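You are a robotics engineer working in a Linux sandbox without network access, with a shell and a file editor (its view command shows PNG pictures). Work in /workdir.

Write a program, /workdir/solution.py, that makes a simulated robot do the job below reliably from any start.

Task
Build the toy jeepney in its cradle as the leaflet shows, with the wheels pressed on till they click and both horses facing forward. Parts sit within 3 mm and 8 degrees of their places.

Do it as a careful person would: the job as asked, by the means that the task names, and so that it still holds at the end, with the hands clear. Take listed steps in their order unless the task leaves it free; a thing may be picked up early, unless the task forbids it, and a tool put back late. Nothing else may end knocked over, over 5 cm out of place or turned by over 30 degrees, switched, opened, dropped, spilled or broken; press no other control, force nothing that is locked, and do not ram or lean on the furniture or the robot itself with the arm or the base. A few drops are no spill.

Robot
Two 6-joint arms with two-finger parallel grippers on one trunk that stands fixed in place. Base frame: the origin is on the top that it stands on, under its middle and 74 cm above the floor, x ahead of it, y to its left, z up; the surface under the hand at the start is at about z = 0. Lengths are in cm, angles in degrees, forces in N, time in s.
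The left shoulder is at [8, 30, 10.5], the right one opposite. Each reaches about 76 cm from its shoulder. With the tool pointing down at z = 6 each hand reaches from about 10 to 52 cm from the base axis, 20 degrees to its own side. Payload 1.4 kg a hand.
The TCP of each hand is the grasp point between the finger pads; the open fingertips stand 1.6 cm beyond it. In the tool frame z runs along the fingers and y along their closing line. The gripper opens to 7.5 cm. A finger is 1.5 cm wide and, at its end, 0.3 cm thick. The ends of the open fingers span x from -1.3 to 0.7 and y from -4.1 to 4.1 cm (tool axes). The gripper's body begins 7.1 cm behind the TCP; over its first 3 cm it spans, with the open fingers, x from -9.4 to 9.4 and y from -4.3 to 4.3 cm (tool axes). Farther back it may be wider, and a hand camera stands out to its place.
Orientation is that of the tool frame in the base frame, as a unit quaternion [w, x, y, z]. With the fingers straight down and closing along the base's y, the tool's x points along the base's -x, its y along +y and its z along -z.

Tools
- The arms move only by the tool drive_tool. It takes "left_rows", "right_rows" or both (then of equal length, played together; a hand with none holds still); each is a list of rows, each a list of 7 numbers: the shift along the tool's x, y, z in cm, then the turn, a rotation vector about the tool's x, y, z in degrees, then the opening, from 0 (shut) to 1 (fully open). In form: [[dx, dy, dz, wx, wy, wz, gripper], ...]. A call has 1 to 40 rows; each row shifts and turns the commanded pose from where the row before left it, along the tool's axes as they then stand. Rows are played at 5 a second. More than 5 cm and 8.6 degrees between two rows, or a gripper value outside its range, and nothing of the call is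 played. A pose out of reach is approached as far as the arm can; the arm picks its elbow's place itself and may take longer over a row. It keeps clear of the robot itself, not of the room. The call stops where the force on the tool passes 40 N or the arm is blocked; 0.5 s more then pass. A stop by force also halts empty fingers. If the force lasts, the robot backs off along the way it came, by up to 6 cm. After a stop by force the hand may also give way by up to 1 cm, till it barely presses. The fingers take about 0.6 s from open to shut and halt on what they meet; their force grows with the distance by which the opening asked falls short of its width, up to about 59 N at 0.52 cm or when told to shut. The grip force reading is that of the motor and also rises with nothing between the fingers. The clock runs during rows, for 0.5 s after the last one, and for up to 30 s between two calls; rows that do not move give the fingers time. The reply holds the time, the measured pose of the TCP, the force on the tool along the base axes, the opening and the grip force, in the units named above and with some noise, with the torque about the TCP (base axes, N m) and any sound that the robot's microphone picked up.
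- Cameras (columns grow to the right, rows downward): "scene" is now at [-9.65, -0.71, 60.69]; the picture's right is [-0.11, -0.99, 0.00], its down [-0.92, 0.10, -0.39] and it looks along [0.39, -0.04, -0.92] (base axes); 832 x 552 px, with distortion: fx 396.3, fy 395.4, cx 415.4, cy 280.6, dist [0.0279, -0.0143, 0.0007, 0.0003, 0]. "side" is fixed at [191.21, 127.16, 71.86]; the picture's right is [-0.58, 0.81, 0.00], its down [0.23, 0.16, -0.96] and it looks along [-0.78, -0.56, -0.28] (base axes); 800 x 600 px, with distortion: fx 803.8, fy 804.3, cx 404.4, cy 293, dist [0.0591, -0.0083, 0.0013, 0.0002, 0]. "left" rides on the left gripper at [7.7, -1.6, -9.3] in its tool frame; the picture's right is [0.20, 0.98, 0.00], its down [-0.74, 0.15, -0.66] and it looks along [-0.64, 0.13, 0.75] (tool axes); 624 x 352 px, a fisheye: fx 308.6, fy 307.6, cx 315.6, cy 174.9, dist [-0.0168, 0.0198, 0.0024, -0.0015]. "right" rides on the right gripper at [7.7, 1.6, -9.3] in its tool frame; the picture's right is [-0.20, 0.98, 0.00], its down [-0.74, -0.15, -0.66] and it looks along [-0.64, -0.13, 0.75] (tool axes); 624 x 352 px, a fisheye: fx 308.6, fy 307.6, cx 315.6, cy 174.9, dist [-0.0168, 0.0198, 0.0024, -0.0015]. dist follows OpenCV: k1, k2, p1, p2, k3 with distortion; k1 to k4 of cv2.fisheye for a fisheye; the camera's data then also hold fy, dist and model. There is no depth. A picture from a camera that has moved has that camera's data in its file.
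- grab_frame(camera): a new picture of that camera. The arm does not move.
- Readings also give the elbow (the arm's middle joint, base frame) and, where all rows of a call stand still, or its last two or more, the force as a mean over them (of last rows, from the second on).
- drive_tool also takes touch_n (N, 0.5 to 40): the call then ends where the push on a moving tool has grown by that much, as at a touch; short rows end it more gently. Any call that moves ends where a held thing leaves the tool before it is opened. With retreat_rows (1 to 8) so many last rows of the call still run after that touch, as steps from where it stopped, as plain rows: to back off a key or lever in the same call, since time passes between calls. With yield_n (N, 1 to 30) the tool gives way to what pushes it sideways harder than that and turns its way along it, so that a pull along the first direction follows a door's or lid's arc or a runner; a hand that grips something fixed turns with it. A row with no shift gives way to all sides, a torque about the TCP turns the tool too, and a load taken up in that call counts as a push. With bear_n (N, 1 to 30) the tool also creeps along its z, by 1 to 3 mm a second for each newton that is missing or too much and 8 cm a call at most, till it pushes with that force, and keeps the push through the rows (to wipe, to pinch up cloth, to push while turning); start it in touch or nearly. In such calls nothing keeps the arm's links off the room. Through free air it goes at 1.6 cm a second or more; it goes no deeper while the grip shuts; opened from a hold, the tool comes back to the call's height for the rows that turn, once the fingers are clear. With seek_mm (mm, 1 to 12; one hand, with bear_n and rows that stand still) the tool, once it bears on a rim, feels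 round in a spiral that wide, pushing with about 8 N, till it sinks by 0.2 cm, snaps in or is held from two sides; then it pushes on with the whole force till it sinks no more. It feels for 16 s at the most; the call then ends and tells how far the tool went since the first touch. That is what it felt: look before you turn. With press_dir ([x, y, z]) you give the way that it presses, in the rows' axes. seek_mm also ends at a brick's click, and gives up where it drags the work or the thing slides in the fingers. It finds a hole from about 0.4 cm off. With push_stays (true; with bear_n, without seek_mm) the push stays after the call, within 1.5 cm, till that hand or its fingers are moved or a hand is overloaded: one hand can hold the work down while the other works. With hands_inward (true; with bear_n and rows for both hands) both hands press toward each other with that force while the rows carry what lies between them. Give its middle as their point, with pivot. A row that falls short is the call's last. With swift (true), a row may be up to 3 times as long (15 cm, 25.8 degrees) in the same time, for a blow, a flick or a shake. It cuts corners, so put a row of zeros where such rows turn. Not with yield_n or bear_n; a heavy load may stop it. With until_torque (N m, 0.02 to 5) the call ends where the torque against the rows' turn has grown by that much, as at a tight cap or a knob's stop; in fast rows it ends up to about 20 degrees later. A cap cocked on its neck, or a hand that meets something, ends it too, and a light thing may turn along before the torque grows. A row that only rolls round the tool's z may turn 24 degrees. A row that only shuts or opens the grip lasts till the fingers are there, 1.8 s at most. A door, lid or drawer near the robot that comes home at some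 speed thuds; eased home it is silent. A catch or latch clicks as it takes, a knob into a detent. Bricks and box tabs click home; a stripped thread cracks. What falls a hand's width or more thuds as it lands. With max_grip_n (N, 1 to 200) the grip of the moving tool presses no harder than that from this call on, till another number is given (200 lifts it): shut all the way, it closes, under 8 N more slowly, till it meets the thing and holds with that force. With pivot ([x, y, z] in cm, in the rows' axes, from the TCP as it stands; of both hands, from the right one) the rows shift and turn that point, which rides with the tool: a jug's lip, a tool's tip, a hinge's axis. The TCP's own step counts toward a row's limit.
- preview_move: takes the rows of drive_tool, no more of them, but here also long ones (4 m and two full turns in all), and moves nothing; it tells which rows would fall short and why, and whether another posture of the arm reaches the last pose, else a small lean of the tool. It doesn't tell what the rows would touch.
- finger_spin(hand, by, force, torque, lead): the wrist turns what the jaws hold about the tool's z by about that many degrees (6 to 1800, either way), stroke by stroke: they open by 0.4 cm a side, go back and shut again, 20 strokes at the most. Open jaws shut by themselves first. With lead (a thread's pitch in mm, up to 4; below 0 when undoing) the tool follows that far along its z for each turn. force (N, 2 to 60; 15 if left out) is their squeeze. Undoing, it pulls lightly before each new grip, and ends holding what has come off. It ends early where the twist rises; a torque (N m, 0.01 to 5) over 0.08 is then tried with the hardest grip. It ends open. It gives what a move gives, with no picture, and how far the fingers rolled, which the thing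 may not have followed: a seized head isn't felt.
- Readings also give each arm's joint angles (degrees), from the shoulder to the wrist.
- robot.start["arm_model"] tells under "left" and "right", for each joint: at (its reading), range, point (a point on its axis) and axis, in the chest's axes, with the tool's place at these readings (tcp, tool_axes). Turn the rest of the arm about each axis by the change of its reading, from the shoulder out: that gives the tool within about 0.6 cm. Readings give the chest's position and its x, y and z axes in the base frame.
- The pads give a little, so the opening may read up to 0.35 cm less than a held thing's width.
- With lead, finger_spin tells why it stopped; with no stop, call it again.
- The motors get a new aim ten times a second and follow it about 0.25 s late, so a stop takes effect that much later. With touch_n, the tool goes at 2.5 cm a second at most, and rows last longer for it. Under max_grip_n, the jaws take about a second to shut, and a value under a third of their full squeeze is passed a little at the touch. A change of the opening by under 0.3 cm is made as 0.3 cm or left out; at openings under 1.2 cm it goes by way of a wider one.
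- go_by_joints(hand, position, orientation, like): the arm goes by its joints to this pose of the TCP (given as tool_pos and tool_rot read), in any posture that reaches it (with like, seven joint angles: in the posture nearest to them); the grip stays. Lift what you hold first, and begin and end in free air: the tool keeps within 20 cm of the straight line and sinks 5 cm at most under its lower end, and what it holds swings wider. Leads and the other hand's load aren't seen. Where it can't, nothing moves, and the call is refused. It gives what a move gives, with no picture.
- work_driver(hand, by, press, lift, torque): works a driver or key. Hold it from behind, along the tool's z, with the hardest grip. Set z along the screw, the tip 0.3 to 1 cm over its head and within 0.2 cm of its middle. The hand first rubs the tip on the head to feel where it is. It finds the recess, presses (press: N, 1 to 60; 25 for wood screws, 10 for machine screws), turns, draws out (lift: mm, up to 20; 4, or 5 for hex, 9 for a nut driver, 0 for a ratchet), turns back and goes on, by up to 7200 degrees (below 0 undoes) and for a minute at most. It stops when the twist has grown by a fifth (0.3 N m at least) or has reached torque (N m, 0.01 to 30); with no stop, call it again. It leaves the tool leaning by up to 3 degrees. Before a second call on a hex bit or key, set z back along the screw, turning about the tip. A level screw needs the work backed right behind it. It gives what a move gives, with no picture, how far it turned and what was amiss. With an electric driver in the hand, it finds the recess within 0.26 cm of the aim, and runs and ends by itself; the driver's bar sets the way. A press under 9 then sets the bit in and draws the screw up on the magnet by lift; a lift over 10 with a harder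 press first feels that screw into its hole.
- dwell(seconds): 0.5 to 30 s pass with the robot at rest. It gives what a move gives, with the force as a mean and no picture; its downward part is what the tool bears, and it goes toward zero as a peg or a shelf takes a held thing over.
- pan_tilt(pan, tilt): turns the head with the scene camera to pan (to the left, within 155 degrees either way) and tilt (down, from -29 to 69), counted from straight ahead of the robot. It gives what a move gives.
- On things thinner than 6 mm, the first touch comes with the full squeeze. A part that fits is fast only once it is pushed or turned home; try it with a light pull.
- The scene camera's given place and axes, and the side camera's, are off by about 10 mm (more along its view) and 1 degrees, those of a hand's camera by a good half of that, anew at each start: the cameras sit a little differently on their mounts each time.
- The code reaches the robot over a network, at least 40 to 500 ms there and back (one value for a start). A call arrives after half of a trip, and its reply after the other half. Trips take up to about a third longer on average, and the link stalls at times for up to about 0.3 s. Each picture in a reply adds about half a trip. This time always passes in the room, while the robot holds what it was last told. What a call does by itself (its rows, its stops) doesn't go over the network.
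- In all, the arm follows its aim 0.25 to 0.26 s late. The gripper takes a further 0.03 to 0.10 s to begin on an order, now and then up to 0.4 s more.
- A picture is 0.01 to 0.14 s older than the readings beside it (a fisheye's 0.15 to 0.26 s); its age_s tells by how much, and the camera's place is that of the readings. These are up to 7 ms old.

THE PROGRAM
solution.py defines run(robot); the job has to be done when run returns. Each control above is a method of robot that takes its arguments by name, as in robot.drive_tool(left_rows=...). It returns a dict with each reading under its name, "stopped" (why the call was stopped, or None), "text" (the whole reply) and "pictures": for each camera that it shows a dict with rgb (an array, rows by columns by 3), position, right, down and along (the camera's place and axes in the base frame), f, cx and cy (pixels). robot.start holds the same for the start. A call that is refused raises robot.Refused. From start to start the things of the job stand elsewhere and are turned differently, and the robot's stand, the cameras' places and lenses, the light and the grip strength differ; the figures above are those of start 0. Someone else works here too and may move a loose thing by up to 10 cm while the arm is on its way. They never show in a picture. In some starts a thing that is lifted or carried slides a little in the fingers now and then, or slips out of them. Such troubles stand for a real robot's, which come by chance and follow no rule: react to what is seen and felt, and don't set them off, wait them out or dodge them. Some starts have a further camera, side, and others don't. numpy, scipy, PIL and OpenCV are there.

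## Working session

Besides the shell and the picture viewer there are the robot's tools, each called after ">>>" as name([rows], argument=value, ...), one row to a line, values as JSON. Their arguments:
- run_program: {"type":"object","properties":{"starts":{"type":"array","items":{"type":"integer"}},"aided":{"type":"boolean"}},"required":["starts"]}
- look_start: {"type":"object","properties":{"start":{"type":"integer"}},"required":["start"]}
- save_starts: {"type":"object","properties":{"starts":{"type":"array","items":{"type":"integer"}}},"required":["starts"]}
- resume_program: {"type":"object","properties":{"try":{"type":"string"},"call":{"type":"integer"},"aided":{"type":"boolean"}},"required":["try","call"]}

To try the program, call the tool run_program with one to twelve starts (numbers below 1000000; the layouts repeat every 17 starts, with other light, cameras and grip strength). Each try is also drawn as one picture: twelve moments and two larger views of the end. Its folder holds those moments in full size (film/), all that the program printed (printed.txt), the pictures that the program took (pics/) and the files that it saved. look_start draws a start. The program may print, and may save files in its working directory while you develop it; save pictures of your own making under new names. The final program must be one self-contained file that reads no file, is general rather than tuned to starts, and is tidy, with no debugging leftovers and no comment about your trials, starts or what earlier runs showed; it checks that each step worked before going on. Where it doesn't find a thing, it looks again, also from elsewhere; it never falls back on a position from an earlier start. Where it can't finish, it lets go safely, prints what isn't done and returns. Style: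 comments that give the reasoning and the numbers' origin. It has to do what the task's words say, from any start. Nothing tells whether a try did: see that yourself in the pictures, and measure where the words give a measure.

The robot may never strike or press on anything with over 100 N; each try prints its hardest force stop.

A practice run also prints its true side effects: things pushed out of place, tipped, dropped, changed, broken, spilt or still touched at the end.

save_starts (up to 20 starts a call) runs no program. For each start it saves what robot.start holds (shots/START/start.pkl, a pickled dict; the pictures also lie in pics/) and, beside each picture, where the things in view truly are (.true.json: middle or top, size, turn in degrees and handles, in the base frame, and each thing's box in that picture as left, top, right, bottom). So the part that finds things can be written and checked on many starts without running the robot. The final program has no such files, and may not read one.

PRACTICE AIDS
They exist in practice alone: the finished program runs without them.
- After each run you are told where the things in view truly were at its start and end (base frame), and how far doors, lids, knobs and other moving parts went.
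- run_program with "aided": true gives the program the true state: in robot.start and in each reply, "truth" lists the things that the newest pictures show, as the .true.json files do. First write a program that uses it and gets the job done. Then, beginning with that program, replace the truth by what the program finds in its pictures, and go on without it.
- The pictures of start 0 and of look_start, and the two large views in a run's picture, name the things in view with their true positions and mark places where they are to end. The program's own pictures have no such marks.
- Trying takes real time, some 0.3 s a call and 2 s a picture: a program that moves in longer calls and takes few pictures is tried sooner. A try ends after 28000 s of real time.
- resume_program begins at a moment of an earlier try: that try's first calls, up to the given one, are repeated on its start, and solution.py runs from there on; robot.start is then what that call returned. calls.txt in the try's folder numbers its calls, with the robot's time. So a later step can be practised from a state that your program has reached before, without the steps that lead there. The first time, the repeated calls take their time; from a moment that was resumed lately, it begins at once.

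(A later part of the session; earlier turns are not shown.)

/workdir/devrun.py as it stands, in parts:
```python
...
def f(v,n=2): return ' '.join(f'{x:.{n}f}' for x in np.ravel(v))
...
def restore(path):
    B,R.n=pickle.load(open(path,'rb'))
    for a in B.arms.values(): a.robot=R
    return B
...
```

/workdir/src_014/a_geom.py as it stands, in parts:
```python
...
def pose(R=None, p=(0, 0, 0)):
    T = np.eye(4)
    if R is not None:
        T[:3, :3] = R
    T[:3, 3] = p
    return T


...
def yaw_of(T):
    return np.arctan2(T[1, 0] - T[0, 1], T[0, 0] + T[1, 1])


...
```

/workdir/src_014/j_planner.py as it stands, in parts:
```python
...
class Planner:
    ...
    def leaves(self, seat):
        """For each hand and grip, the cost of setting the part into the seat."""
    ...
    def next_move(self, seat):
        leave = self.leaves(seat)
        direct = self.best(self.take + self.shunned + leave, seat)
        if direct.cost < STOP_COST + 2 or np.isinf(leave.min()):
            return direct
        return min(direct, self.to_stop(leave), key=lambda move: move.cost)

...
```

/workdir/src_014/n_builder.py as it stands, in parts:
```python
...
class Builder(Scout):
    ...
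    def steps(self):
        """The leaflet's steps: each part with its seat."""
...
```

>>> run_program(starts=[68,70,71,76,81,84,73,77,82,79,72,78], aided=true)

```text
start 68: the program ran to its end; ended at 1039 s after 416 calls; force stops 0; side effects: none; picture: runs/014_start68/film.png
truly, at the start (base frame, cm): side panel middle [37.3, 23.8, 3.9], turned -50.0 degrees; toy horse middle [46.6, 14.0, 2.6], turned 40.0 degrees; toy bench middle [60.1, 12.7, 1.1], turned 65.0 degrees; side panel middle [8.5, -16.2, 3.9], turned -42.0 degrees; toy horse middle [18.1, -25.6, 2.6], turned -132.0 degrees; toy bench middle [59.3, 21.9, 1.1], turned -135.0 degrees; windscreen middle [40.7, 9.0, 3.9], turned -50.0 degrees; toy bonnet middle [39.5, 42.0, 2.0], turned -93.0 degrees; toy roof middle [-9.7, -25.1, 1.5], turned -150.0 degrees; route sign middle [36.2, 4.0, 1.3], turned -144.0 degrees; toy wheel middle [28.4, 21.9, 3.0], turned -50.0 degrees; toy wheel middle [33.9, 15.4, 3.0], turned -50.0 degrees; toy wheel middle [10.6, -7.3, 3.0], turned 138.0 degrees; toy wheel middle [17.0, -13.0, 3.0], turned 138.0 degrees; parts board middle [36.8, 18.1, 0.8], turned -140.0 degrees; jeepney leaflet middle [43.5, -23.8, 13.3], turned -134.0 degrees
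truly, at the end (base frame, cm): side panel middle [34.4, -1.2, 7.9], turned -45.0 degrees; toy horse middle [47.1, 13.7, 2.6], turned 41.0 degrees; toy bench middle [34.4, -3.4, 5.9], turned -45.0 degrees; side panel middle [29.5, -6.3, 7.9], turned -45.0 degrees; toy horse middle [18.3, -25.8, 2.6], turned -132.0 degrees; toy bench middle [31.7, -6.2, 5.9], turned 135.0 degrees; windscreen middle [25.9, 2.4, 7.9], turned -45.0 degrees; toy bonnet middle [22.9, 5.5, 6.8], turned -45.0 degrees; toy roof middle [-9.7, -25.1, 1.5], turned -150.0 degrees; route sign middle [36.2, 4.0, 1.3], turned -144.0 degrees; toy wheel middle [26.3, 9.1, 3.0], turned -45.0 degrees; toy wheel middle [37.6, -2.2, 3.0], turned 135.0 degrees; toy wheel middle [19.1, 2.0, 3.0], turned 135.0 degrees; toy wheel middle [30.4, -9.4, 3.0], turned 135.0 degrees
Stopped, as there is no way to bring the roof to its place. Not in place: roof, sign, horse, horse.

start 70: the program ran to its end; ended at 1003 s after 476 calls; force stops 0; side effects: none; picture: runs/014_start70/film.png
truly, at the start (base frame, cm): side panel middle [54.2, 37.0, 3.9], turned -44.0 degrees; toy horse middle [64.5, 28.2, 2.6], turned 46.0 degrees; toy bench middle [56.9, 12.0, 1.1], turned 158.0 degrees; side panel middle [21.6, 2.3, 3.9], turned -43.0 degrees; toy horse middle [31.0, -7.4, 2.6], turned -133.0 degrees; toy bench middle [76.0, 17.6, 1.1], turned -127.0 degrees; windscreen middle [59.2, 22.6, 3.9], turned -44.0 degrees; toy bonnet middle [74.8, 37.4, 2.0], turned 136.0 degrees; toy roof middle [18.6, -16.8, 1.5], turned -79.0 degrees; route sign middle [45.2, 25.2, 1.3], turned 67.0 degrees; toy wheel middle [45.6, 34.1, 3.0], turned -43.0 degrees; toy wheel middle [51.8, 28.3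, 3.0], turned -43.0 degrees; toy wheel middle [23.9, 11.1, 3.0], turned 137.0 degrees; toy wheel middle [30.1, 5.3, 3.0], turned 137.0 degrees; jeepney chassis middle [43.2, 13.4, 3.8], turned -45.0 degrees; parts board middle [54.4, 31.3, 0.8], turned -134.0 degrees
truly, at the end (base frame, cm): side panel middle [48.7, 13.0, 7.9], turned -45.0 degrees; toy horse middle [36.7, 22.1, 10.0], turned -45.0 degrees; toy bench middle [45.9, 8.1, 5.9], turned 135.0 degrees; side panel middle [43.7, 8.0, 7.9], turned -45.0 degrees; toy horse middle [34.5, 19.9, 10.0], turned -45.0 degrees; toy bench middle [48.7, 10.8, 5.9], turned 135.0 degrees; windscreen middle [40.1, 16.5, 7.9], turned -45.0 degrees; toy bonnet middle [37.0, 19.6, 6.8], turned -45.0 degrees; toy roof middle [45.6, 11.1, 11.9], turned -44.0 degrees; route sign middle [40.5, 16.0, 12.9], turned -45.0 degrees; toy wheel middle [40.5, 23.3, 3.0], turned -45.0 degrees; toy wheel middle [51.8, 12.0, 3.0], turned 135.0 degrees; toy wheel middle [33.3, 16.1, 3.0], turned 135.0 degrees; toy wheel middle [44.7, 4.8, 3.0], turned -45.0 degrees
The jeepney is built.

start 71: the program ran to its end; ended at 1086 s after 543 calls; force stops 0; side effects: none; picture: runs/014_start71/film.png
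truly, at the start (base frame, cm): side panel middle [58.2, 33.5, 3.9], turned -55.0 degrees; toy horse middle [66.6, 22.9, 2.6], turned 35.0 degrees; toy bench middle [79.4, 28.9, 1.1], turned -64.0 degrees; side panel middle [24.1, 1.7, 3.9], turned -45.0 degrees; toy horse middle [33.2, -8.3, 2.6], turned -135.0 degrees; toy bench middle [79.2, 47.6, 1.1], turned 165.0 degrees; windscreen middle [60.3, 18.4, 3.9], turned -55.0 degrees; toy bonnet middle [42.8, 55.9, 2.0], turned -21.0 degrees; toy roof middle [26.3, -17.3, 1.5], turned 121.0 degrees; route sign middle [33.5, 28.8, 1.3], turned -151.0 degrees; toy wheel middle [49.2, 32.3, 3.0], turned -55.0 degrees; toy wheel middle [54.1, 25.4, 3.0], turned -55.0 degrees; toy wheel middle [26.8, 10.4, 3.0], turned 135.0 degrees; toy wheel middle [32.8, 4.4, 3.0], turned 135.0 degrees; jeepney chassis middle [46.7, 16.9, 3.8], turned -45.0 degrees; parts board middle [57.3, 27.9, 0.8], turned -145.0 degrees
truly, at the end (base frame, cm): side panel middle [52.2, 16.5, 7.9], turned -44.0 degrees; toy horse middle [66.6, 22.9, 2.6], turned 36.0 degrees; toy bench middle [49.4, 11.5, 5.9], turned -45.0 degrees; side panel middle [47.2, 11.5, 7.9], turned -45.0 degrees; toy horse middle [38.0, 23.3, 10.0], turned -45.0 degrees; toy bench middle [52.1, 14.3, 5.9], turned 136.0 degrees; windscreen middle [43.6, 20.0, 7.9], turned -45.0 degrees; toy bonnet middle [40.5, 23.0, 6.8], turned -45.0 degrees; toy roof middle [49.1, 14.7, 11.9], turned -45.0 degrees; route sign middle [44.1, 19.6, 12.9], turned -45.0 degrees; toy wheel middle [43.9, 26.8, 3.0], turned -45.0 degrees; toy wheel middle [55.3, 15.6, 3.0], turned -45.0 degrees; toy wheel middle [36.8, 19.6, 3.0], turned 135.0 degrees; toy wheel middle [48.2, 8.3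, 3.0], turned -45.0 degrees
Stopped, as there is no way to bring the horse to its place. Not in place: horse.

start 76: the program ran to its end; ended at 857 s after 492 calls; force stops 1, the hardest at 40 N; side effects: none; picture: runs/014_start76/film.png
truly, at the start (base frame, cm): side panel middle [58.0, 28.7, 3.9], turned -44.0 degrees; toy horse middle [68.3, 19.9, 2.6], turned 46.0 degrees; toy bench middle [68.1, 33.3, 1.1], turned 158.0 degrees; side panel middle [23.4, 2.5, 3.9], turned -56.0 degrees; toy horse middle [30.4, -9.0, 2.6], turned -146.0 degrees; toy bench middle [69.9, 48.1, 1.1], turned 2.0 degrees; windscreen middle [63.0, 14.3, 3.9], turned -44.0 degrees; toy bonnet middle [52.3, 53.6, 2.0], turned -52.0 degrees; toy roof middle [21.1, -23.9, 1.5], turned -36.0 degrees; route sign middle [14.3, -9.9, 1.3], turned -122.0 degrees; toy wheel middle [49.4, 25.9, 3.0], turned -43.0 degrees; toy wheel middle [55.5, 20.0, 3.0], turned -43.0 degrees; toy wheel middle [27.6, 10.6, 3.0], turned 124.0 degrees; toy wheel middle [32.4, 3.5, 3.0], turned 124.0 degrees; jeepney chassis middle [43.2, 13.4, 3.8], turned -45.0 degrees; parts board middle [58.1, 23.1, 0.8], turned -134.0 degrees
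truly, at the end (base frame, cm): side panel middle [48.7, 13.0, 7.9], turned -44.0 degrees; toy horse middle [36.7, 22.1, 10.0], turned -45.0 degrees; toy bench middle [48.7, 10.8, 5.9], turned 135.0 degrees; side panel middle [43.7, 7.9, 7.9], turned -44.0 degrees; toy horse middle [34.5, 19.8, 10.0], turned -45.0 degrees; toy bench middle [45.9, 8.1, 5.9], turned -44.0 degrees; windscreen middle [40.1, 16.5, 7.9], turned -45.0 degrees; toy bonnet middle [37.0, 19.6, 6.8], turned -45.0 degrees; toy roof middle [45.5, 11.0, 11.9], turned -44.0 degrees; route sign middle [40.4, 16.1, 12.9], turned -44.0 degrees; toy wheel middle [40.4, 23.2, 3.0], turned -44.0 degrees; toy wheel middle [51.8, 12.0, 3.0], turned -44.0 degrees; toy wheel middle [33.3, 16.0, 3.0], turned 135.0 degrees; toy wheel middle [44.7, 4.8, 3.0], turned -44.0 degrees
The jeepney is built.

start 81: the program ran to its end; ended at 998 s after 465 calls; force stops 0; side effects: none; picture: runs/014_start81/film.png
truly, at the start (base frame, cm): side panel middle [50.8, 49.5, 3.9], turned -50.0 degrees; toy horse middle [60.0, 39.5, 2.6], turned 40.0 degrees; toy bench middle [65.9, 28.3, 1.1], turned -46.0 degrees; side panel middle [21.8, 11.1, 3.9], turned -39.0 degrees; toy horse middle [31.8, 2.0, 2.6], turned -129.0 degrees; toy bench middle [73.9, 51.6, 1.1], turned -48.0 degrees; windscreen middle [54.0, 34.6, 3.9], turned -50.0 degrees; toy bonnet middle [61.9, 51.9, 2.0], turned -129.0 degrees; toy roof middle [20.8, -14.3, 1.5], turned -141.0 degrees; route sign middle [25.7, 24.4, 0.4], turned 152.0 degrees; toy wheel middle [41.9, 47.6, 3.0], turned -50.0 degrees; toy wheel middle [47.3, 41.1, 3.0], turned -50.0 degrees; toy wheel middle [23.6, 20.0, 3.0], turned 141.0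 degrees; toy wheel middle [30.1, 14.7, 3.0], turned 141.0 degrees; parts board middle [50.3, 43.8, 0.8], turned -140.0 degrees; jeepney leaflet middle [62.1, -0.9, 13.3], turned -140.0 degrees
truly, at the end (base frame, cm): side panel middle [48.7, 20.1, 7.9], turned -44.0 degrees; toy horse middle [36.6, 29.0, 10.0], turned -45.0 degrees; toy bench middle [48.7, 17.8, 5.9], turned -44.0 degrees; side panel middle [43.7, 15.0, 7.9], turned -45.0 degrees; toy horse middle [34.4, 26.8, 10.0], turned -44.0 degrees; toy bench middle [46.0, 15.1, 5.9], turned -44.0 degrees; windscreen middle [40.1, 23.5, 7.9], turned -45.0 degrees; toy bonnet middle [36.9, 26.5, 6.8], turned -44.0 degrees; toy roof middle [45.6, 18.2, 11.9], turned -45.0 degrees; route sign middle [40.5, 23.2, 12.9], turned 135.0 degrees; toy wheel middle [40.4, 30.3, 3.0], turned -44.0 degrees; toy wheel middle [51.8, 19.1, 3.0], turned 136.0 degrees; toy wheel middle [33.3, 23.0, 3.0], turned 136.0 degrees; toy wheel middle [44.7, 11.8, 3.0], turned 136.0 degrees
The jeepney is built.

start 84: the program ran to its end; ended at 1176 s after 625 calls; force stops 0; side effects: none; picture: runs/014_start84/film.png
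truly, at the start (base frame, cm): side panel middle [56.3, 33.2, 3.9], turned -50.0 degrees; toy horse middle [65.5, 23.3, 2.6], turned 40.0 degrees; toy bench middle [61.4, 42.3, 1.1], turned 113.0 degrees; side panel middle [14.6, 5.5, 3.9], turned -29.0 degrees; toy horse middle [26.1, -1.7, 2.6], turned -119.0 degrees; toy bench middle [80.7, 30.8, 1.1], turned 3.0 degrees; windscreen middle [59.7, 18.3, 3.9], turned -50.0 degrees; toy bonnet middle [68.6, 51.9, 2.0], turned 37.0 degrees; toy roof middle [24.4, -22.9, 1.5], turned 77.0 degrees; route sign middle [60.6, 8.7, 1.3], turned -35.0 degrees; toy wheel middle [47.4, 31.3, 3.0], turned -50.0 degrees; toy wheel middle [52.9, 24.8, 3.0], turned -50.0 degrees; toy wheel middle [14.8, 14.6, 3.0], turned 151.0 degrees; toy wheel middle [22.2, 10.5, 3.0], turned 151.0 degrees; jeepney chassis middle [43.2, 13.4, 3.8], turned -45.0 degrees; parts board middle [55.8, 27.5, 0.8], turned -140.0 degrees
truly, at the end (base frame, cm): side panel middle [48.8, 12.9, 7.9], turned -45.0 degrees; toy horse middle [65.6, 23.3, 2.6], turned 40.0 degrees; toy bench middle [45.9, 8.0, 5.9], turned 135.0 degrees; side panel middle [43.7, 7.9, 7.9], turned -45.0 degrees; toy horse middle [26.1, -1.7, 2.6], turned -119.0 degrees; toy bench middle [48.6, 10.7, 5.9], turned -45.0 degrees; windscreen middle [40.2, 16.5, 8.2], turned -46.0 degrees; toy bonnet middle [37.1, 19.5, 6.8], turned -45.0 degrees; toy roof middle [45.1, 10.7, 12.3], turned -46.0 degrees; route sign middle [60.6, 8.7, 1.3], turned -35.0 degrees; toy wheel middle [40.6, 23.3, 3.0], turned -45.0 degrees; toy wheel middle [51.9, 11.9, 3.0], turned -45.0 degrees; toy wheel middle [33.4, 16.1, 3.0], turned 135.0 degrees; toy wheel middle [44.7, 4.8, 3.0], turned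 135.0 degrees
time up

start 73: the program ran to its end; ended at 766 s after 426 calls; force stops 0; side effects: none; picture: runs/014_start73/film.png
truly, at the start (base frame, cm): side panel middle [51.8, 39.0, 3.9], turned -48.0 degrees; toy horse middle [61.3, 29.4, 2.6], turned 42.0 degrees; toy bench middle [36.6, 60.5, 1.1], turned -164.0 degrees; side panel middle [17.2, 9.4, 3.9], turned -46.0 degrees; toy horse middle [26.1, -0.8, 2.6], turned -136.0 degrees; toy bench middle [68.2, 43.1, 1.1], turned 90.0 degrees; windscreen middle [55.6, 24.3, 3.9], turned -48.0 degrees; toy bonnet middle [76.9, 56.3, 2.0], turned 143.0 degrees; toy roof middle [11.8, -11.7, 1.5], turned 21.0 degrees; route sign middle [20.8, 10.0, 2.1], turned -146.0 degrees; toy wheel middle [43.0, 36.9, 3.0], turned -48.0 degrees; toy wheel middle [48.6, 30.5, 3.0], turned -48.0 degrees; toy wheel middle [20.0, 18.0, 3.0], turned 134.0 degrees; toy wheel middle [25.9, 11.9, 3.0], turned 134.0 degrees; jeepney leaflet middle [61.1, 1.2, 13.3], turned -134.0 degrees; parts board middle [22.9, 9.3, 0.8], turned -136.0 degrees
truly, at the end (base frame, cm): side panel middle [48.6, 20.0, 7.9], turned -45.0 degrees; toy horse middle [36.7, 29.1, 10.0], turned -46.0 degrees; toy bench middle [45.8, 15.1, 5.9], turned 135.0 degrees; side panel middle [43.6, 15.0, 7.9], turned -45.0 degrees; toy horse middle [34.5, 26.9, 10.0], turned -46.0 degrees; toy bench middle [48.6, 17.7, 5.9], turned -45.0 degrees; windscreen middle [40.1, 23.5, 7.9], turned -45.0 degrees; toy bonnet middle [37.0, 26.6, 6.8], turned -46.0 degrees; toy roof middle [45.6, 18.2, 11.9], turned -45.0 degrees; route sign middle [40.6, 23.2, 12.9], turned -45.0 degrees; toy wheel middle [40.5, 30.3, 3.0],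 turned 135.0 degrees; toy wheel middle [51.8, 19.0, 3.0], turned 135.0 degrees; toy wheel middle [33.3, 23.1, 3.0], turned 135.0 degrees; toy wheel middle [44.6, 11.8, 3.0], turned 135.0 degrees
The jeepney is built.

start 77: the program ran to its end; ended at 867 s after 462 calls; force stops 0; side effects: none; picture: runs/014_start77/film.png
truly, at the start (base frame, cm): side panel middle [53.4, 43.2, 3.9], turned -45.0 degrees; toy horse middle [63.5, 34.2, 2.6], turned 45.0 degrees; toy bench middle [61.0, 49.3, 1.1], turned -24.0 degrees; side panel middle [25.4, 7.4, 3.9], turned -26.0 degrees; toy horse middle [37.2, 0.7, 2.6], turned -116.0 degrees; toy bench middle [54.1, 21.7, 1.1], turned -42.0 degrees; windscreen middle [58.1, 28.7, 3.9], turned -45.0 degrees; toy bonnet middle [76.1, 41.0, 2.0], turned 29.0 degrees; toy roof middle [20.1, -15.9, 1.5], turned 46.0 degrees; route sign middle [15.5, 1.8, 1.3], turned 7.0 degrees; toy wheel middle [44.7, 40.5, 3.0], turned -45.0 degrees; toy wheel middle [50.8, 34.6, 3.0], turned -45.0 degrees; toy wheel middle [25.1, 16.4, 3.0], turned 154.0 degrees; toy wheel middle [32.7, 12.7, 3.0], turned 154.0 degrees; parts board middle [30.8, 9.2, 0.8], turned -116.0 degrees; jeepney leaflet middle [63.1, -1.8, 13.3], turned -137.0 degrees
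truly, at the end (base frame, cm): side panel middle [48.7, 20.0, 7.9], turned -45.0 degrees; toy horse middle [36.7, 29.1, 10.0], turned -45.0 degrees; toy bench middle [45.9, 15.0, 5.9], turned -45.0 degrees; side panel middle [43.6, 14.9, 7.9], turned -45.0 degrees; toy horse middle [24.6, 32.6, 1.2], turned -24.0 degrees; toy bench middle [48.6, 17.7, 5.9], turned -45.0 degrees; windscreen middle [40.0, 23.5, 7.9], turned -45.0 degrees; toy bonnet middle [37.0, 26.6, 6.8], turned -43.0 degrees; toy roof middle [45.5, 18.1, 11.9], turned -45.0 degrees; route sign middle [40.5, 23.2, 12.9], turned 136.0 degrees; toy wheel middle [40.5, 30.3, 3.0], turned -45.0 degrees; toy wheel middle [51.8, 19.0, 3.0], turned -45.0 degrees; toy wheel middle [33.3, 23.1, 3.0], turned 135.0 degrees; toy wheel middle [44.6, 11.8, 3.0], turned 135.0 degrees
The jeepney is built.

start 82: the program ran to its end; ended at 705 s after 316 calls; force stops 0; side effects: jeep roof is still touched; picture: runs/014_start82/film.png
truly, at the start (base frame, cm): side panel middle [45.5, 20.0, 3.9], turned -42.0 degrees; toy horse middle [56.0, 11.5, 2.6], turned 48.0 degrees; toy bench middle [42.0, 34.7, 1.1], turned 108.0 degrees; side panel middle [12.4, -13.2, 3.9], turned -51.0 degrees; toy horse middle [20.3, -24.2, 2.6], turned -141.0 degrees; toy bench middle [74.8, 18.1, 1.1], turned 46.0 degrees; windscreen middle [50.8, 5.8, 3.9], turned -42.0 degrees; toy bonnet middle [55.2, 37.7, 2.0], turned -130.0 degrees; toy roof middle [-9.0, -22.3, 1.5], turned -127.0 degrees; route sign middle [5.2, 8.2, 1.3], turned 6.0 degrees; toy wheel middle [36.9, 16.9, 3.0], turned -42.0 degrees; toy wheel middle [43.3, 11.2, 3.0], turned -42.0 degrees; toy wheel middle [16.0, -4.9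, 3.0], turned 129.0 degrees; toy wheel middle [21.3, -11.5, 3.0], turned 129.0 degrees; parts board middle [45.8, 14.3, 0.8], turned -132.0 degrees; jeepney chassis middle [29.1, -0.8, 3.8], turned -45.0 degrees
truly, at the end (base frame, cm): side panel middle [34.5, -1.1, 7.9], turned -44.0 degrees; toy horse middle [56.1, 11.4, 2.6], turned 48.0 degrees; toy bench middle [31.8, -6.1, 5.9], turned 136.0 degrees; side panel middle [29.6, -6.3, 7.9], turned -45.0 degrees; toy horse middle [20.3, -24.2, 2.6], turned -141.0 degrees; toy bench middle [34.5, -3.4, 5.9], turned 136.0 degrees; windscreen middle [25.9, 2.3, 7.9], turned -44.0 degrees; toy bonnet middle [22.8, 5.4, 6.8], turned -45.0 degrees; toy roof middle [-4.8, -50.8, 24.3], turned 58.0 degrees; route sign middle [5.2, 8.2, 1.3], turned 6.0 degrees; toy wheel middle [26.3, 9.1, 3.0], turned -44.0 degrees; toy wheel middle [37.7, -2.1, 3.0], turned 135.0 degrees; toy wheel middle [19.1, 1.9, 3.0], turned 135.0 degrees; toy wheel middle [30.5, -9.3, 3.0], turned -44.0 degrees
Stopped, as there is no way to bring the roof to its place. Not in place: roof, sign, horse, horse.

start 79: the program ran to its end; ended at 850 s after 403 calls; force stops 0; side effects: none; picture: runs/014_start79/film.png
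truly, at the start (base frame, cm): side panel middle [52.7, 36.3, 3.9], turned -44.0 degrees; toy horse middle [63.0, 27.5, 2.6], turned 46.0 degrees; toy bench middle [62.9, 42.3, 1.1], turned -86.0 degrees; side panel middle [17.0, 8.8, 3.9], turned -61.0 degrees; toy horse middle [23.0, -3.3, 2.6], turned -151.0 degrees; toy bench middle [67.7, 56.8, 1.1], turned 67.0 degrees; windscreen middle [57.7, 21.9, 3.9], turned -44.0 degrees; toy bonnet middle [55.8, 63.9, 2.0], turned 151.0 degrees; toy roof middle [18.0, -18.6, 1.5], turned -102.0 degrees; route sign middle [36.5, -4.6, 1.3], turned 117.0 degrees; toy wheel middle [44.1, 33.4, 3.0], turned -44.0 degrees; toy wheel middle [50.3, 27.6, 3.0], turned -44.0 degrees; toy wheel middle [21.9, 16.4, 3.0], turned 119.0 degrees; toy wheel middle [26.1, 9.0, 3.0], turned 119.0 degrees; jeepney chassis middle [39.7, 16.9, 3.8], turned -45.0 degrees; parts board middle [52.9, 30.6, 0.8], turned -134.0 degrees
truly, at the end (base frame, cm): side panel middle [45.2, 16.5, 7.9], turned -44.0 degrees; toy horse middle [33.2, 25.5, 10.0], turned -45.0 degrees; toy bench middle [42.4, 11.5, 5.9], turned 136.0 degrees; side panel middle [40.2, 11.5, 7.9], turned -45.0 degrees; toy horse middle [30.9, 23.2, 10.0], turned -45.0 degrees; toy bench middle [45.1, 14.3, 5.9], turned -44.0 degrees; windscreen middle [36.5, 20.0, 7.9], turned -45.0 degrees; toy bonnet middle [33.4, 23.0, 6.8], turned -45.0 degrees; toy roof middle [42.0, 14.7, 11.9], turned -45.0 degrees; route sign middle [36.9, 19.7, 12.9], turned 136.0 degrees; toy wheel middle [36.9, 26.8, 3.0], turned -44.0 degrees; toy wheel middle [48.3, 15.6, 3.0], turned -44.0 degrees; toy wheel middle [29.8, 19.5, 3.0], turned 136.0 degrees; toy wheel middle [41.2, 8.3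, 3.0], turned 136.0 degrees
The jeepney is built.

start 72: the program ran to its end; ended at 766 s after 459 calls; force stops 0; side effects: none; picture: runs/014_start72/film.png
truly, at the start (base frame, cm): side panel middle [55.0, 45.1, 3.9], turned -45.0 degrees; toy horse middle [65.0, 36.1, 2.6], turned 45.0 degrees; toy bench middle [54.7, 23.9, 1.1], turned 114.0 degrees; side panel middle [25.9, 4.1, 3.9], turned -27.0 degrees; toy horse middle [37.6, -2.7, 2.6], turned -117.0 degrees; toy bench middle [66.4, 46.4, 1.1], turned 149.0 degrees; windscreen middle [59.6, 30.6, 3.9], turned -45.0 degrees; toy bonnet middle [56.1, 61.3, 2.0], turned 63.0 degrees; toy roof middle [16.4, -8.4, 1.5], turned -51.0 degrees; route sign middle [41.9, 9.8, 1.8], turned -58.0 degrees; toy wheel middle [46.3, 42.5, 3.0], turned -45.0 degrees; toy wheel middle [52.3, 36.5, 3.0], turned -45.0 degrees; toy wheel middle [25.8, 13.2, 3.0], turned 153.0 degrees; toy wheel middle [33.3, 9.3, 3.0], turned 153.0 degrees; parts board middle [31.3, 5.8, 0.8], turned -117.0 degrees; jeepney leaflet middle [59.7, -2.1, 13.3], turned -133.0 degrees
truly, at the end (base frame, cm): side panel middle [49.0, 20.3, 7.9], turned -45.0 degrees; toy horse middle [36.8, 29.2, 10.0], turned -45.0 degrees; toy bench middle [46.0, 15.1, 5.9], turned 136.0 degrees; side panel middle [44.1, 15.3, 7.9], turned -45.0 degrees; toy horse middle [34.5, 26.8, 10.0], turned -45.0 degrees; toy bench middle [48.6, 17.8, 5.9], turned 135.0 degrees; windscreen middle [40.2, 23.5, 7.9], turned -45.0 degrees; toy bonnet middle [37.1, 26.6, 6.8], turned -45.0 degrees; toy roof middle [46.4, 18.7, 11.9], turned -44.0 degrees; route sign middle [41.4, 23.6, 12.9], turned -44.0 degrees; toy wheel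 middle [40.5, 30.3, 3.0], turned -45.0 degrees; toy wheel middle [51.9, 19.1, 3.0], turned -45.0 degrees; toy wheel middle [33.4, 23.1, 3.0], turned 135.0 degrees; toy wheel middle [44.7, 11.8, 3.0], turned 135.0 degrees
The jeepney is built.

start 78: the program ran to its end; ended at 1085 s after 519 calls; force stops 0; side effects: none; picture: runs/014_start78/film.png
truly, at the start (base frame, cm): side panel middle [30.2, 57.5, 3.9], turned -3.0 degrees; toy horse middle [43.7, 57.4, 2.6], turned 87.0 degrees; toy bench middle [37.7, 67.3, 1.1], turned -3.0 degrees; side panel middle [29.9, 10.3, 3.9], turned -1.0 degrees; toy horse middle [43.4, 9.2, 2.6], turned -91.0 degrees; toy bench middle [40.1, 75.7, 1.1], turned 96.0 degrees; windscreen middle [43.3, 49.7, 3.9], turned -3.0 degrees; toy bonnet middle [21.1, 73.2, 2.0], turned 113.0 degrees; toy roof middle [21.6, -5.1, 1.5], turned 132.0 degrees; route sign middle [37.4, 26.5, 1.3], turned -147.0 degrees; toy wheel middle [25.5, 49.7, 3.0], turned -3.0 degrees; toy wheel middle [33.9, 49.3, 3.0], turned -3.0 degrees; toy wheel middle [25.8, 18.4, 3.0], turned 178.0 degrees; toy wheel middle [34.3, 18.2, 3.0], turned 178.0 degrees; parts board middle [34.0, 53.3, 0.8], turned -93.0 degrees; jeepney chassis middle [31.1, 35.0, 3.8], turned 0.0 degrees
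truly, at the end (base frame, cm): side panel middle [35.2, 38.6, 7.9], turned 1.0 degrees; toy horse middle [20.4, 36.4, 10.0], turned 0.0 degrees; toy bench middle [36.8, 37.0, 5.9], turned 1.0 degrees; side panel middle [35.4, 31.5, 7.9], turned 1.0 degrees; toy horse middle [20.4, 33.2, 10.0], turned 1.0 degrees; toy bench middle [36.8, 33.1, 5.9], turned -179.0 degrees; windscreen middle [27.2, 35.0, 7.9], turned 1.0 degrees; toy bonnet middle [22.4, 34.9, 6.8], turned 1.0 degrees; toy roof middle [34.3, 34.9, 11.9], turned 1.0 degrees; route sign middle [27.2, 34.8, 12.9], turned 1.0 degrees; toy wheel middle [22.1, 40.0, 3.0], turned 1.0 degrees; toy wheel middle [38.1, 40.2, 3.0], turned 1.0 degrees; toy wheel middle [22.3, 29.8, 3.0], turned -179.0 degrees; toy wheel middle [38.3, 30.0, 3.0], turned -179.0 degrees
The jeepney is built.
```

```bash
cd /workdir; cat ev.sh; for s in 68 82 71; do echo == $s; bash ev.sh 014_start$s | cut -c1-150 | tail -22; done
```

```text
grep -E "MOVE|SETBACK|CHECKP|   drag|NOWAY|stopped in|END|Error" $(ls -d runs/*$1)/log.txt | sed -E 's/ +/ /g; s/grip (-?[0-9.]+ ){3}\|/g/; s/CHECKPOINT/CK/; s/ call.*//; s/ [0-9.]+m / /' | awk '/^CK/{printf "[%s]",$2; next}{print}' | cut -c1-150
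== 68
 102 325.0 MOVE wheel left cost 5.5 g 110.4 -110.4 -29.6 skew 0 0 0 to chassis
[2] 171 529.4 MOVE wheel left cost 0.5 g -127.3 127.3 0.0 skew 0 0 0 to chassis
 183 544.1 SETBACK something is in the way of the wheel
 183 544.1 MOVE wheel left cost 4.5 g -127.3 127.3 0.0 skew 0 0 0 to chassis
[3] 206 577.5 MOVE wheel left cost 2.9 g -127.3 127.3 0.0 skew 0 0 0 to chassis
 218 590.5 SETBACK something is in the way of the wheel
 218 590.5 MOVE wheel left cost 6.7 g 121.9 -124.7 -27.0 skew 0 0 0 to chassis
[4] 241 623.3 MOVE bench left cost 2.7 g 0.0 160.0 0.0 skew 0 0 0 to chassis
 250 640.1 SETBACK the bench sits in the fingers otherwise than planned
 250 640.1 MOVE bench left cost 6.3 g -0.5 158.8 -0.2 skew -1 159 -0 to table
 260 675.9 MOVE bench right cost 1.0 g 180.0 0.0 -0.0 skew 0 0 0 to chassis
[5] 285 736.2 MOVE bench left cost 7.9 g 0.0 170.0 0.0 skew 16 0 -3 to chassis
[6] 310 788.5 MOVE windscreen left cost 0.7 g 127.3 127.3 -0.0 skew 0 0 0 to chassis
[7] 330 821.4 MOVE bonnet left cost 1.1 g 0.0 180.0 0.0 skew 0 0 0 to chassis
[8] 351 854.7 MOVE panel right cost 2.1 g 180.0 0.0 -0.0 skew 0 0 0 to chassis
 354 869.0 SETBACK the right board is not where it was
 359 890.4 MOVE panel right cost 2.4 g 179.3 0.0 -15.7 skew 0 0 0 to chassis
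[9] 383 951.6 MOVE panel left cost 0.5 g 0.0 160.0 0.0 skew 0 0 0 to chassis
[10] 406 990.1 SETBACK there is no way to bring the roof to its place
 411 1013.6 SETBACK there is no way to bring the roof to its place
 415 1024.2 SETBACK there is no way to bring the roof to its place
END real 4351.497601747513 cpu 325.800428661
== 82
[0] 33 97.8 MOVE wheel left cost 0.5 g -127.3 127.3 -0.0 skew 0 0 0 to chassis
[1] 55 143.4 MOVE wheel left cost 1.1 g -127.3 127.3 0.0 skew 0 0 0 to chassis
[2] 75 174.1 MOVE wheel left cost 0.5 g -127.3 127.3 -0.0 skew 0 0 0 to chassis
[3] 95 211.5 MOVE wheel left cost 1.6 g -127.3 127.3 0.0 skew 0 0 0 to chassis
[4] 115 243.1 MOVE bench left cost 1.1 g 179.3 0.0 -15.7 skew 0 0 0 to chassis
[5] 136 280.9 drag 8.14 77.01 18.32 2.45 -8.88 1.49 0.00 1.73 -2.21 2.45 -0.40 2.38 -1.27
 149 313.1 MOVE bench left cost 8.9 g 0.0 160.0 0.0 skew 15 0 -5 to chassis
 159 341.0 SETBACK the bench sits in the fingers otherwise than planned
 159 341.0 MOVE bench left cost 6.0 g 0.8 159.6 -0.4 skew 1 160 -0 to table
 168 384.1 MOVE bench right cost 0.8 g 180.0 0.0 -0.0 skew 0 0 0 to chassis
[6] 189 435.9 MOVE windscreen left cost 1.3 g 0.0 160.0 0.0 skew 0 0 0 to chassis
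[7] 213 481.2 MOVE bonnet left cost 6.0 g 177.3 0.0 -31.3 skew 0 0 0 to table
 236 522.9 MOVE bonnet left cost 0.5 g 0.0 160.0 0.0 skew 0 0 0 to chassis
[8] 259 566.8 MOVE panel right cost 0.3 g 180.0 0.0 -0.0 skew 0 0 0 to chassis
[9] 282 626.5 MOVE panel left cost 0.5 g 0.0 160.0 0.0 skew 0 0 0 to chassis
[10] 304 662.3 MOVE roof right cost 2.0 g 180.0 0.0 -0.0 skew 0 0 0 to chassis
 315 686.0 SETBACK the roof sits in the fingers otherwise than planned
 315 686.0 SETBACK there is no way to bring the roof to its place
 315 686.0 SETBACK there is no way to bring the roof to its place
 315 686.0 SETBACK there is no way to bring the roof to its place
END real 3407.6965079307556 cpu 195.868695774
== 71
 219 456.2 MOVE bench left cost 14.1 g -163.1 0.0 76.1 skew -15 -0 -13 to table
 227 482.2 SETBACK out of reach
 227 482.2 MOVE bench left cost 15.0 g -0.0 -150.0 -0.0 skew 16 -0 4 to table
 249 549.6 MOVE bench left cost 1.8 g -179.3 0.0 15.7 skew 0 0 0 to chassis
[5] 273 586.1 drag 6.22 77.81 47.66 2.82 -6.61 -6.11 0.00 -1.21 0.93 2.97 -1.54 1.20 -0.54
 288 623.1 MOVE bench left cost 10.3 g -163.1 0.0 76.1 skew 0 0 0 to table
 300 649.1 l rows 17 lag 0.00 0.00 0.00 | 0.0 0.0 0.0 F 0 0 0 w 0.0 stopped in row 6 (left hand): the held thing left the tool; the commanded pose is 
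 300 649.1 SETBACK a part slipped out of the fingers
 312 680.3 MOVE bench left cost 19.3 g -29.6 110.4 -110.4 skew 0 0 0 to table
 333 731.1 MOVE bench left cost 5.2 g 0.0 160.0 0.0 skew 0 0 0 to chassis
[6] 356 774.9 MOVE windscreen left cost 0.3 g -122.0 -122.0 -10.7 skew 0 0 0 to chassis
[7] 379 812.2 MOVE bonnet left cost 0.5 g 0.0 160.0 0.0 skew 0 0 0 to chassis
[8] 399 841.2 MOVE panel left cost 0.5 g 0.0 160.0 0.0 skew 0 0 0 to chassis
[9] 420 874.6 MOVE panel left cost 2.5 g 0.0 160.0 0.0 skew -8 0 3 to chassis
[10] 441 907.4 MOVE roof right cost 5.7 g 0.0 180.0 0.0 skew 0 0 0 to table
 462 951.6 MOVE roof left cost 0.7 g 0.0 160.0 0.0 skew 0 0 0 to chassis
[11] 490 996.7 MOVE sign left cost 1.2 g 116.4 -116.4 20.5 skew 0 0 0 to roof
[12] 518 1042.8 MOVE horse left cost 0.9 g 0.0 170.0 0.0 skew 0 0 0 to bonnet
[13] 538 1072.8 SETBACK there is no way to bring the horse to its place
 540 1077.1 SETBACK there is no way to bring the horse to its place
 542 1080.0 SETBACK there is no way to bring the horse to its place
END real 4690.5365397930145 cpu 346.389572583
```

```bash
cd /workdir; export OMP_NUM_THREADS=1 OPENBLAS_NUM_THREADS=1; cat src/g_plan.py src/d_arm.py; cat > t62.py <<'E'
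from devrun import *
import devrun
class N: pass
devrun.R=N()
B=restore(f'runs/{sys.argv[1]}/ck_{sys.argv[2]}.pkl'); W=B.world
for t in W.things: print(t.kind,t.known,getattr(t.holder,'kind',None),f(t.pose[:3,3],1),f'{yaw_of(t.pose)/DEG:.0f}') if t.placed and t.holder is None else 0
for H in W.hands.values(): print(H.name,H.links.foot,H.parking/DEG)
part,seat=B.steps()[int(sys.argv[2])]
P=Planner(W,part); L=P.leaves(seat); print('take',P.take.min(1),'leave',L.min(1),'direct',(P.take+L).min(1)); m=P.next_move(seat); print(m.cost)
E
python t62.py 014_start68 10;  python t62.py 014_start82 10; python t62.py 014_start71 13
```

```text
# ----------------------------------------------------------------------------------------------
# Room to move. The arm is a set of balls, and paths are sought among postures that keep clear.
# ----------------------------------------------------------------------------------------------
FAR = 4.0                           # clearances beyond this are of no interest
FOLDS = np.array([(0, 85, 78), (-20, 90, 80), (-37, 104, 82)]) * DEG     # shoulder, elbow, pitch; the hand is high
RANDOM = np.random.default_rng(0)
# The leaflet stands at the table's back edge; the wall rises there.
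# Till the leaflet is found, all the room behind the jeepney is shunned.
WALL_BEHIND = Shape([box(11, 60, -150, 150, 0, 100, ANY)])
BEHIND_JEEPNEY = Shape([prism([(17, 0), (60, 0), (60, 28), (31, 28)], 1, -32, 26, ANY), box(37, 60, -150, 150, 0, 100, ANY)])


def finger_section(z):
    """The back edge (x) and the inner and outer faces (y) of the hull round a finger."""
    return [np.interp(-z, (-1.6, 6.0), ends) for ends in ((-0.8, -9.8), (0, 0.2), (0.29, 2.4))]


@functools.lru_cache(maxsize=64)
def hand_balls(width, camera_side):
    """Rows of (x, y, z, radius) in the tool frame. The farther from the tips, the more to spare."""
    balls = []
    for z in (1.45, 1.05, 0.6, 0.1, -0.5, -1.2, -2.0, -3.0, -4.1, -5.4):
        back, inner, outer = finger_section(z)
        r = (outer - inner) / 2
        balls += [(x, s * (width / 2 + inner + r), z, r + 0.04 * (1.45 - z)) for s in SIDES
                  for x in np.linspace(back + 1.8 * r, 0.54 - r, 3 if z > -2.5 else 4)]
    slides = max(4.3, width / 2 + 2.6) - 1.2
    balls += [(x, y, -7.2, 1.7) for x in (-8.6, -5.9, -3.2, -0.5) for y in np.linspace(-slides, slides, 4)]
    balls += [(x, y, -8.6, 1.8) for x in (-8.1, -0.5) for y in (-3.1, 0, 3.1)]
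    balls += [(-4.4, 0, z, 3.6) for z in (-11, -14, -17, -20)]
    balls += [(x, camera_side * (x + 1.5) / 5.8, -12.1 + 0.23 * x, 1.0) for x in (0.5, 2.3, 4.1, 5.9)]
    return np.array(balls + [(8.4, camera_side * 1.7, -10.2, 1.7)])


def arm_balls(hand, q, width, load=None):
    """Centres (postures x balls x 3) and radii of the whole arm; `load` is points in the tool frame."""
    T, joints, swing_axis = hand.links.forward(q + hand.bias(hand.q))
    balls = hand_balls(round(width, 1), np.sign(hand.camera.local[1, 3]))
    if load is not None:
        balls = np.vstack([balls, np.c_[load, np.zeros(len(load))]])
    centres = [balls[:, :3] @ T[:, :3, :3].transpose(0, 2, 1) + T[:, None, :3, 3],
               joints[:, 3:] + np.array([4, 7.5])[:, None] * swing_axis[:, None]]
    for link, shares in enumerate([(0.6, 0.8, 1), (0.2, 0.4, 0.6, 0.8, 1)]):
        centres.append(joints[:, link, None] + np.array(shares)[:, None] * np.diff(joints, axis=1)[:, link, None])
    return apply(twist(hand.errors[12:18]), np.concatenate(centres, 1)), np.r_[balls[:, 3], 3.8, 3.8, [5.0] * 8]


def gaps(P, radii, bodies):
    """How far balls stay from the bodies."""
    gap = np.full(len(P), FAR)
    lo, hi = P.min(0) - FAR - radii.max(), P.max(0) + FAR + radii.max()
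    for shape, T in bodies:
        centre = apply(T, shape.centre)
        if (centre + shape.radius < lo).any() or (centre - shape.radius > hi).any():
            continue
        local = apply(inv(T), P)
        outside = np.abs(local - shape.centre) - (shape.hi.max(0) - shape.centre)
        near = np.flatnonzero(np.maximum(np.maximum(outside[:, 0], outside[:, 1]), outside[:, 2]) - radii < gap)
        for part in np.array_split(near, len(near) // 4000 + 1):
            gap[part] = np.minimum(gap[part], shape.distance(local[part]) - radii[part])
    return gap


class Space:
    """Where one arm may go at this opening, with the thing that it holds, among the other things."""

    def __init__(self, world, hand, width, without=(), other_parked=False):
        held = [t for t in world.things if t.known and t.chain[0].holder is hand and t.chain[0] not in without]
        self.hand, self.width = hand, width
        self.load = np.vstack([apply(inv(hand.pose) @ t.pose, t.shape.skin) for t in held]) if held else None
        self.bodies = world.obstacles([*without, *held])
        self.bodies += [(shape, t.pose) for kind, shape in (("leaflet", WALL_BEHIND), ("chassis", BEHIND_JEEPNEY))
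                        for t in world.things if t.placed and t.kind == kind][:1]
        other = next(h for h in world.hands.values() if h is not hand)
        centres, radii = arm_balls(other, (other.parking if other_parked else other.q)[None], OPEN)
        self.other = cKDTree(centres[0, radii > 0.9])

    def clearance(self, q):
        centres, radii = arm_balls(self.hand, np.atleast_2d(q), self.width, self.load)
        gap = gaps(centres.reshape(-1, 3), np.tile(radii, len(centres)), self.bodies).reshape(len(centres), -1)
        big = radii > 0.9
        to_other = self.other.query(centres[:, big], distance_upper_bound=15)[0] - radii[big] - 5
        return np.c_[gap, to_other, centres[..., 2] - radii].min(1)

    def postures_near(self, poses):
        """Postures for the poses; a joint that would pass its limit stays short of it."""
        links = self.hand.links
        return np.clip(self.hand.postures(np.array(poses))[0], links.low + 0.04, links.high - 0.04)

    def exits(self, q):
        """Postures through which to leave q: raised, drawn back along the fingers, or folded up."""
        T = self.hand.pose_at(q)
        inward = unit((self.hand.links.foot - T[:3, 3]) * (1, 1, 0))
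        poses = [shift(up * UP + back * inward) @ T for up in (2.5, 6, 11) for back in (0, up / 2)]
        poses += [T @ shift(0, 0, -back) for back in (4, 9)]
        return [*self.postures_near(poses), *(np.r_[q[0], fold, 0, q[5]] for fold in FOLDS)]

    def side_exits(self, q):
        """More of them: raised to any side, or folded up with the hand rolled."""
        sides = [(np.cos(a), np.sin(a), 2) for a in np.arange(0, 360, 60) * DEG]
        poses = [shift(np.multiply(side, far)) @ self.hand.pose_at(q) for side in sides for far in (1.2, 3.5)]
        return [*self.postures_near(poses), *(np.r_[q[0], fold, 0, roll * DEG] for fold in FOLDS for roll in (-90, 0, 90))]

    def route(self, start, goal, margin):
        """Postures close together from start to goal, and their clearances; None if there is no way.
        Near either end, the margin shrinks to what that end has."""
        ends = np.array([start, goal])
        at_ends, places = self.clearance(ends), self.hand.links.forward(ends)[0][:, :3, 3]

        @functools.lru_cache(maxsize=None)
        def leg(i, j):
            q = np.linspace(nodes[i], nodes[j], int(cost[i, j] / 1.5) + 2)
            away = np.linalg.norm(self.hand.links.forward(q)[0][:, None, :3, 3] - places, axis=2)
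            need = np.minimum(margin, (at_ends - 0.1 + 0.2 * away).min(1))
            if self.hand.links.room(q).min() < min(0, self.hand.links.room(ends).min()) - 0.01:
                return None
            if (self.clearance(q[::4]) < need[::4]).any():
                return None
            clear = self.clearance(q)
            return (q, clear) if (clear >= need).all() else None

        nodes = ends
        for exits in (self.exits, self.side_exits, lambda q: np.repeat(self.exits(q), 3, 0) + RANDOM.normal(0, 0.3, (33, 6))):
            more = np.vstack([exits(q) for q in ends])
            more = more[(self.hand.links.room(more) > 0.02) & (self.clearance(more) > min(margin, at_ends.min() - 0.1))]
            nodes = np.vstack([nodes, more])
            leg.cache_clear()
            cost = np.linalg.norm((nodes[:, None] - nodes) * (45, 45, 35, 25, 20, 15), axis=2) + 2
            while True:
                total, before = dijkstra(cost, indices=1, return_predecessors=True)
                if np.isinf(total[0]):
                    break
                i, legs = 0, []
                while i != 1 and leg(i, before[i]):
                    legs.append(leg(i, before[i]))
                    i = before[i]
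                if i == 1:
                    return [np.concatenate(part) for part in zip(*legs)]
                cost[i, before[i]] = cost[before[i], i] = np.inf
        return None


# ----------------------------------------------------------------------------------------------
# Kinematics. Joints here are (slew, shoulder, elbow, pitch, swing, roll), alike for both arms,
# with swing 0 for a straight wrist. The lengths are those of robot.start["arm_model"].
# ----------------------------------------------------------------------------------------------
SHOULDER, UPPER_ARM, WRIST = (2.0, 10.5), 26.4, 7.4
FOREARM, FOREARM_RISE = np.hypot(24.5, 6.0), np.arctan2(6.0, 24.5)
WRIST_IN_TOOL = np.array([-4.41, 0, -16.63])
LEVEL_TOOL = np.array([[0.0, 0, 1], [0, 1, 0], [-1, 0, 0]])


def turns(axis, angles):
    R = np.zeros((len(angles), 3, 3))
    i, j = (axis + 1) % 3, (axis + 2) % 3
    R[:, axis, axis] = 1
    R[:, i, i] = R[:, j, j] = np.cos(angles)
    R[:, j, i], R[:, i, j] = np.sin(angles), -np.sin(angles)
    return R


class Linkage:
    """Forward and inverse kinematics of one arm, for many postures at once."""

    def __init__(self, model):
        used = [0, 1, 3, 4, 5, 6]
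        self.foot = np.r_[model["point"][0][:2], 0.0]
        spans = np.array(model["range"])[used] - np.array([0, 0, 0, 0, 90, 0])[:, None]
        spans[0] *= model["axis"][0][2]
        self.low, self.high = np.sort(spans * DEG, axis=1).T

    def forward(self, q):
        """Tool poses; the places of shoulder, elbow, pitch joint and wrist; the swing axis."""
        q = np.atleast_2d(q)
        slew = turns(2, q[:, 0])
        forearm, pitch = q[:, 1] + q[:, 2] - np.pi / 2 - FOREARM_RISE, q[:, 1:4].sum(1) - np.pi / 2
        joints = [self.foot + slew @ np.array([SHOULDER[0], 0, SHOULDER[1]])]
        for length, dip in ((UPPER_ARM, q[:, 1] - np.pi / 2), (FOREARM, forearm), (WRIST, pitch)):
            link = slew @ turns(1, dip)
            joints.append(joints[-1] + length * link[:, :, 0])
        T = np.tile(np.eye(4), (len(q), 1, 1))
        T[:, :3, :3] = link @ turns(2, q[:, 4]) @ turns(0, q[:, 5]) @ LEVEL_TOOL
        T[:, :3, 3] = joints[-1] - T[:, :3, :3] @ WRIST_IN_TOOL
        return T, np.stack(joints, 1), link[:, :, 2]

    def inverse(self, T, bias=0):
        """Joint readings for tool poses, if the joints stand `bias` beyond them; and their room."""
        T = np.reshape(T, (-1, 4, 4))
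        w = T[:, :3, 3] + T[:, :3, :3] @ WRIST_IN_TOOL - self.foot
        middle = (self.low[0] + self.high[0]) / 2
        slew = (np.arctan2(w[:, 1], w[:, 0]) - middle + np.pi) % (2 * np.pi) + middle - np.pi
        R = turns(2, -slew) @ T[:, :3, :3] @ LEVEL_TOOL.T
        pitch, swing = np.arctan2(-R[:, 2, 0], R[:, 0, 0]), np.arcsin(np.clip(R[:, 1, 0], -1, 1))
        roll = np.arctan2(-R[:, 1, 2], R[:, 1, 1])
        out = np.hypot(w[:, 0], w[:, 1]) - WRIST * np.cos(pitch) - SHOULDER[0]
        up = w[:, 2] + WRIST * np.sin(pitch) - SHOULDER[1]
        cos_bend = (out ** 2 + up ** 2 - UPPER_ARM ** 2 - FOREARM ** 2) / (2 * UPPER_ARM * FOREARM)
        bend = np.arccos(np.clip(cos_bend, -1, 1))
        shoulder = np.arctan2(out, up) - np.arctan2(FOREARM * np.sin(bend), UPPER_ARM + FOREARM * np.cos(bend))
        elbow = bend + FOREARM_RISE
        q = np.c_[slew, shoulder, elbow, pitch + np.pi / 2 - shoulder - elbow, swing, roll]
        return q - bias, np.where(np.abs(cos_bend) < 1, self.room(q - bias), -1)

    def jacobian(self, q):
        """How the tool moves, in its own axes, with each joint."""
        nearby = self.forward(q + 1e-4 * np.eye(7, 6, -1))[0]
        steps = inv(nearby[0]) @ nearby[1:] * 1e4
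        return np.c_[steps[:, :3, 3], steps[:, [2, 0, 1], [1, 2, 0]]].T

    def room(self, q):
        """Distance (rad) from the limits. A straight elbow counts as one, and so does a wrist within
        7 cm of the slew axis, where small steps of the tool ask for great ones of that joint."""
        forearm, pitch = q[:, 1] + q[:, 2] - FOREARM_RISE, q[:, 1:4].sum(1)
        out = SHOULDER[0] + UPPER_ARM * np.sin(q[:, 1]) + FOREARM * np.sin(forearm) + WRIST * np.sin(pitch)
        return np.c_[q - self.low, self.high - q, (q[:, 2] - FOREARM_RISE) / 3, (out - 7) / 15].min(1)
chassis True None 29.1 -0.0 0.0 -43
left board True None 36.8 18.9 -0.0 -47
right board True None 15.1 -15.8 0.0 -40
leaflet True None 44.6 -23.1 -0.0 -42
roof True None -8.7 -25.7 -0.0 -147
sign True None 36.1 5.0 0.0 38
left [ 6. 30.  0.] [105. -20.  88.  79.   0.   0.]
right [  6. -30.   0.] [-90. -20.  88.  79.   0.   0.]
take [ inf 0.06] leave [0.24  inf] direct [inf inf]
inf
chassis True None 28.1 -0.7 0.0 -45
left board True None 45.0 14.2 0.0 -42
right board True None 17.0 -13.7 0.0 -52
leaflet True None 48.6 -20.6 -0.0 -48
roof True None -10.2 -22.0 -0.0 -127
sign True None 4.3 8.4 0.0 5
left [ 6. 30.  0.] [ 90. -20.  88.  79.   0.   0.]
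right [  6. -30.   0.] [-120.  -20.   88.   79.    0.    0.]
take [inf  0.] leave [0.24 2.  ] direct [inf  2.]
2.0000065890601353
chassis True None 45.9 16.8 0.0 -45
left board True None 56.5 27.7 0.0 -55
right board True None 28.9 1.5 0.0 -46
leaflet True None 60.5 -9.5 0.0 -48
left [ 6. 30.  0.] [ 90. -20.  88.  79.   0.   0.]
right [  6. -30.   0.] [-75. -20.  88.  79.   0.   0.]
take [inf inf] leave [0.06  inf] direct [inf inf]
inf
```

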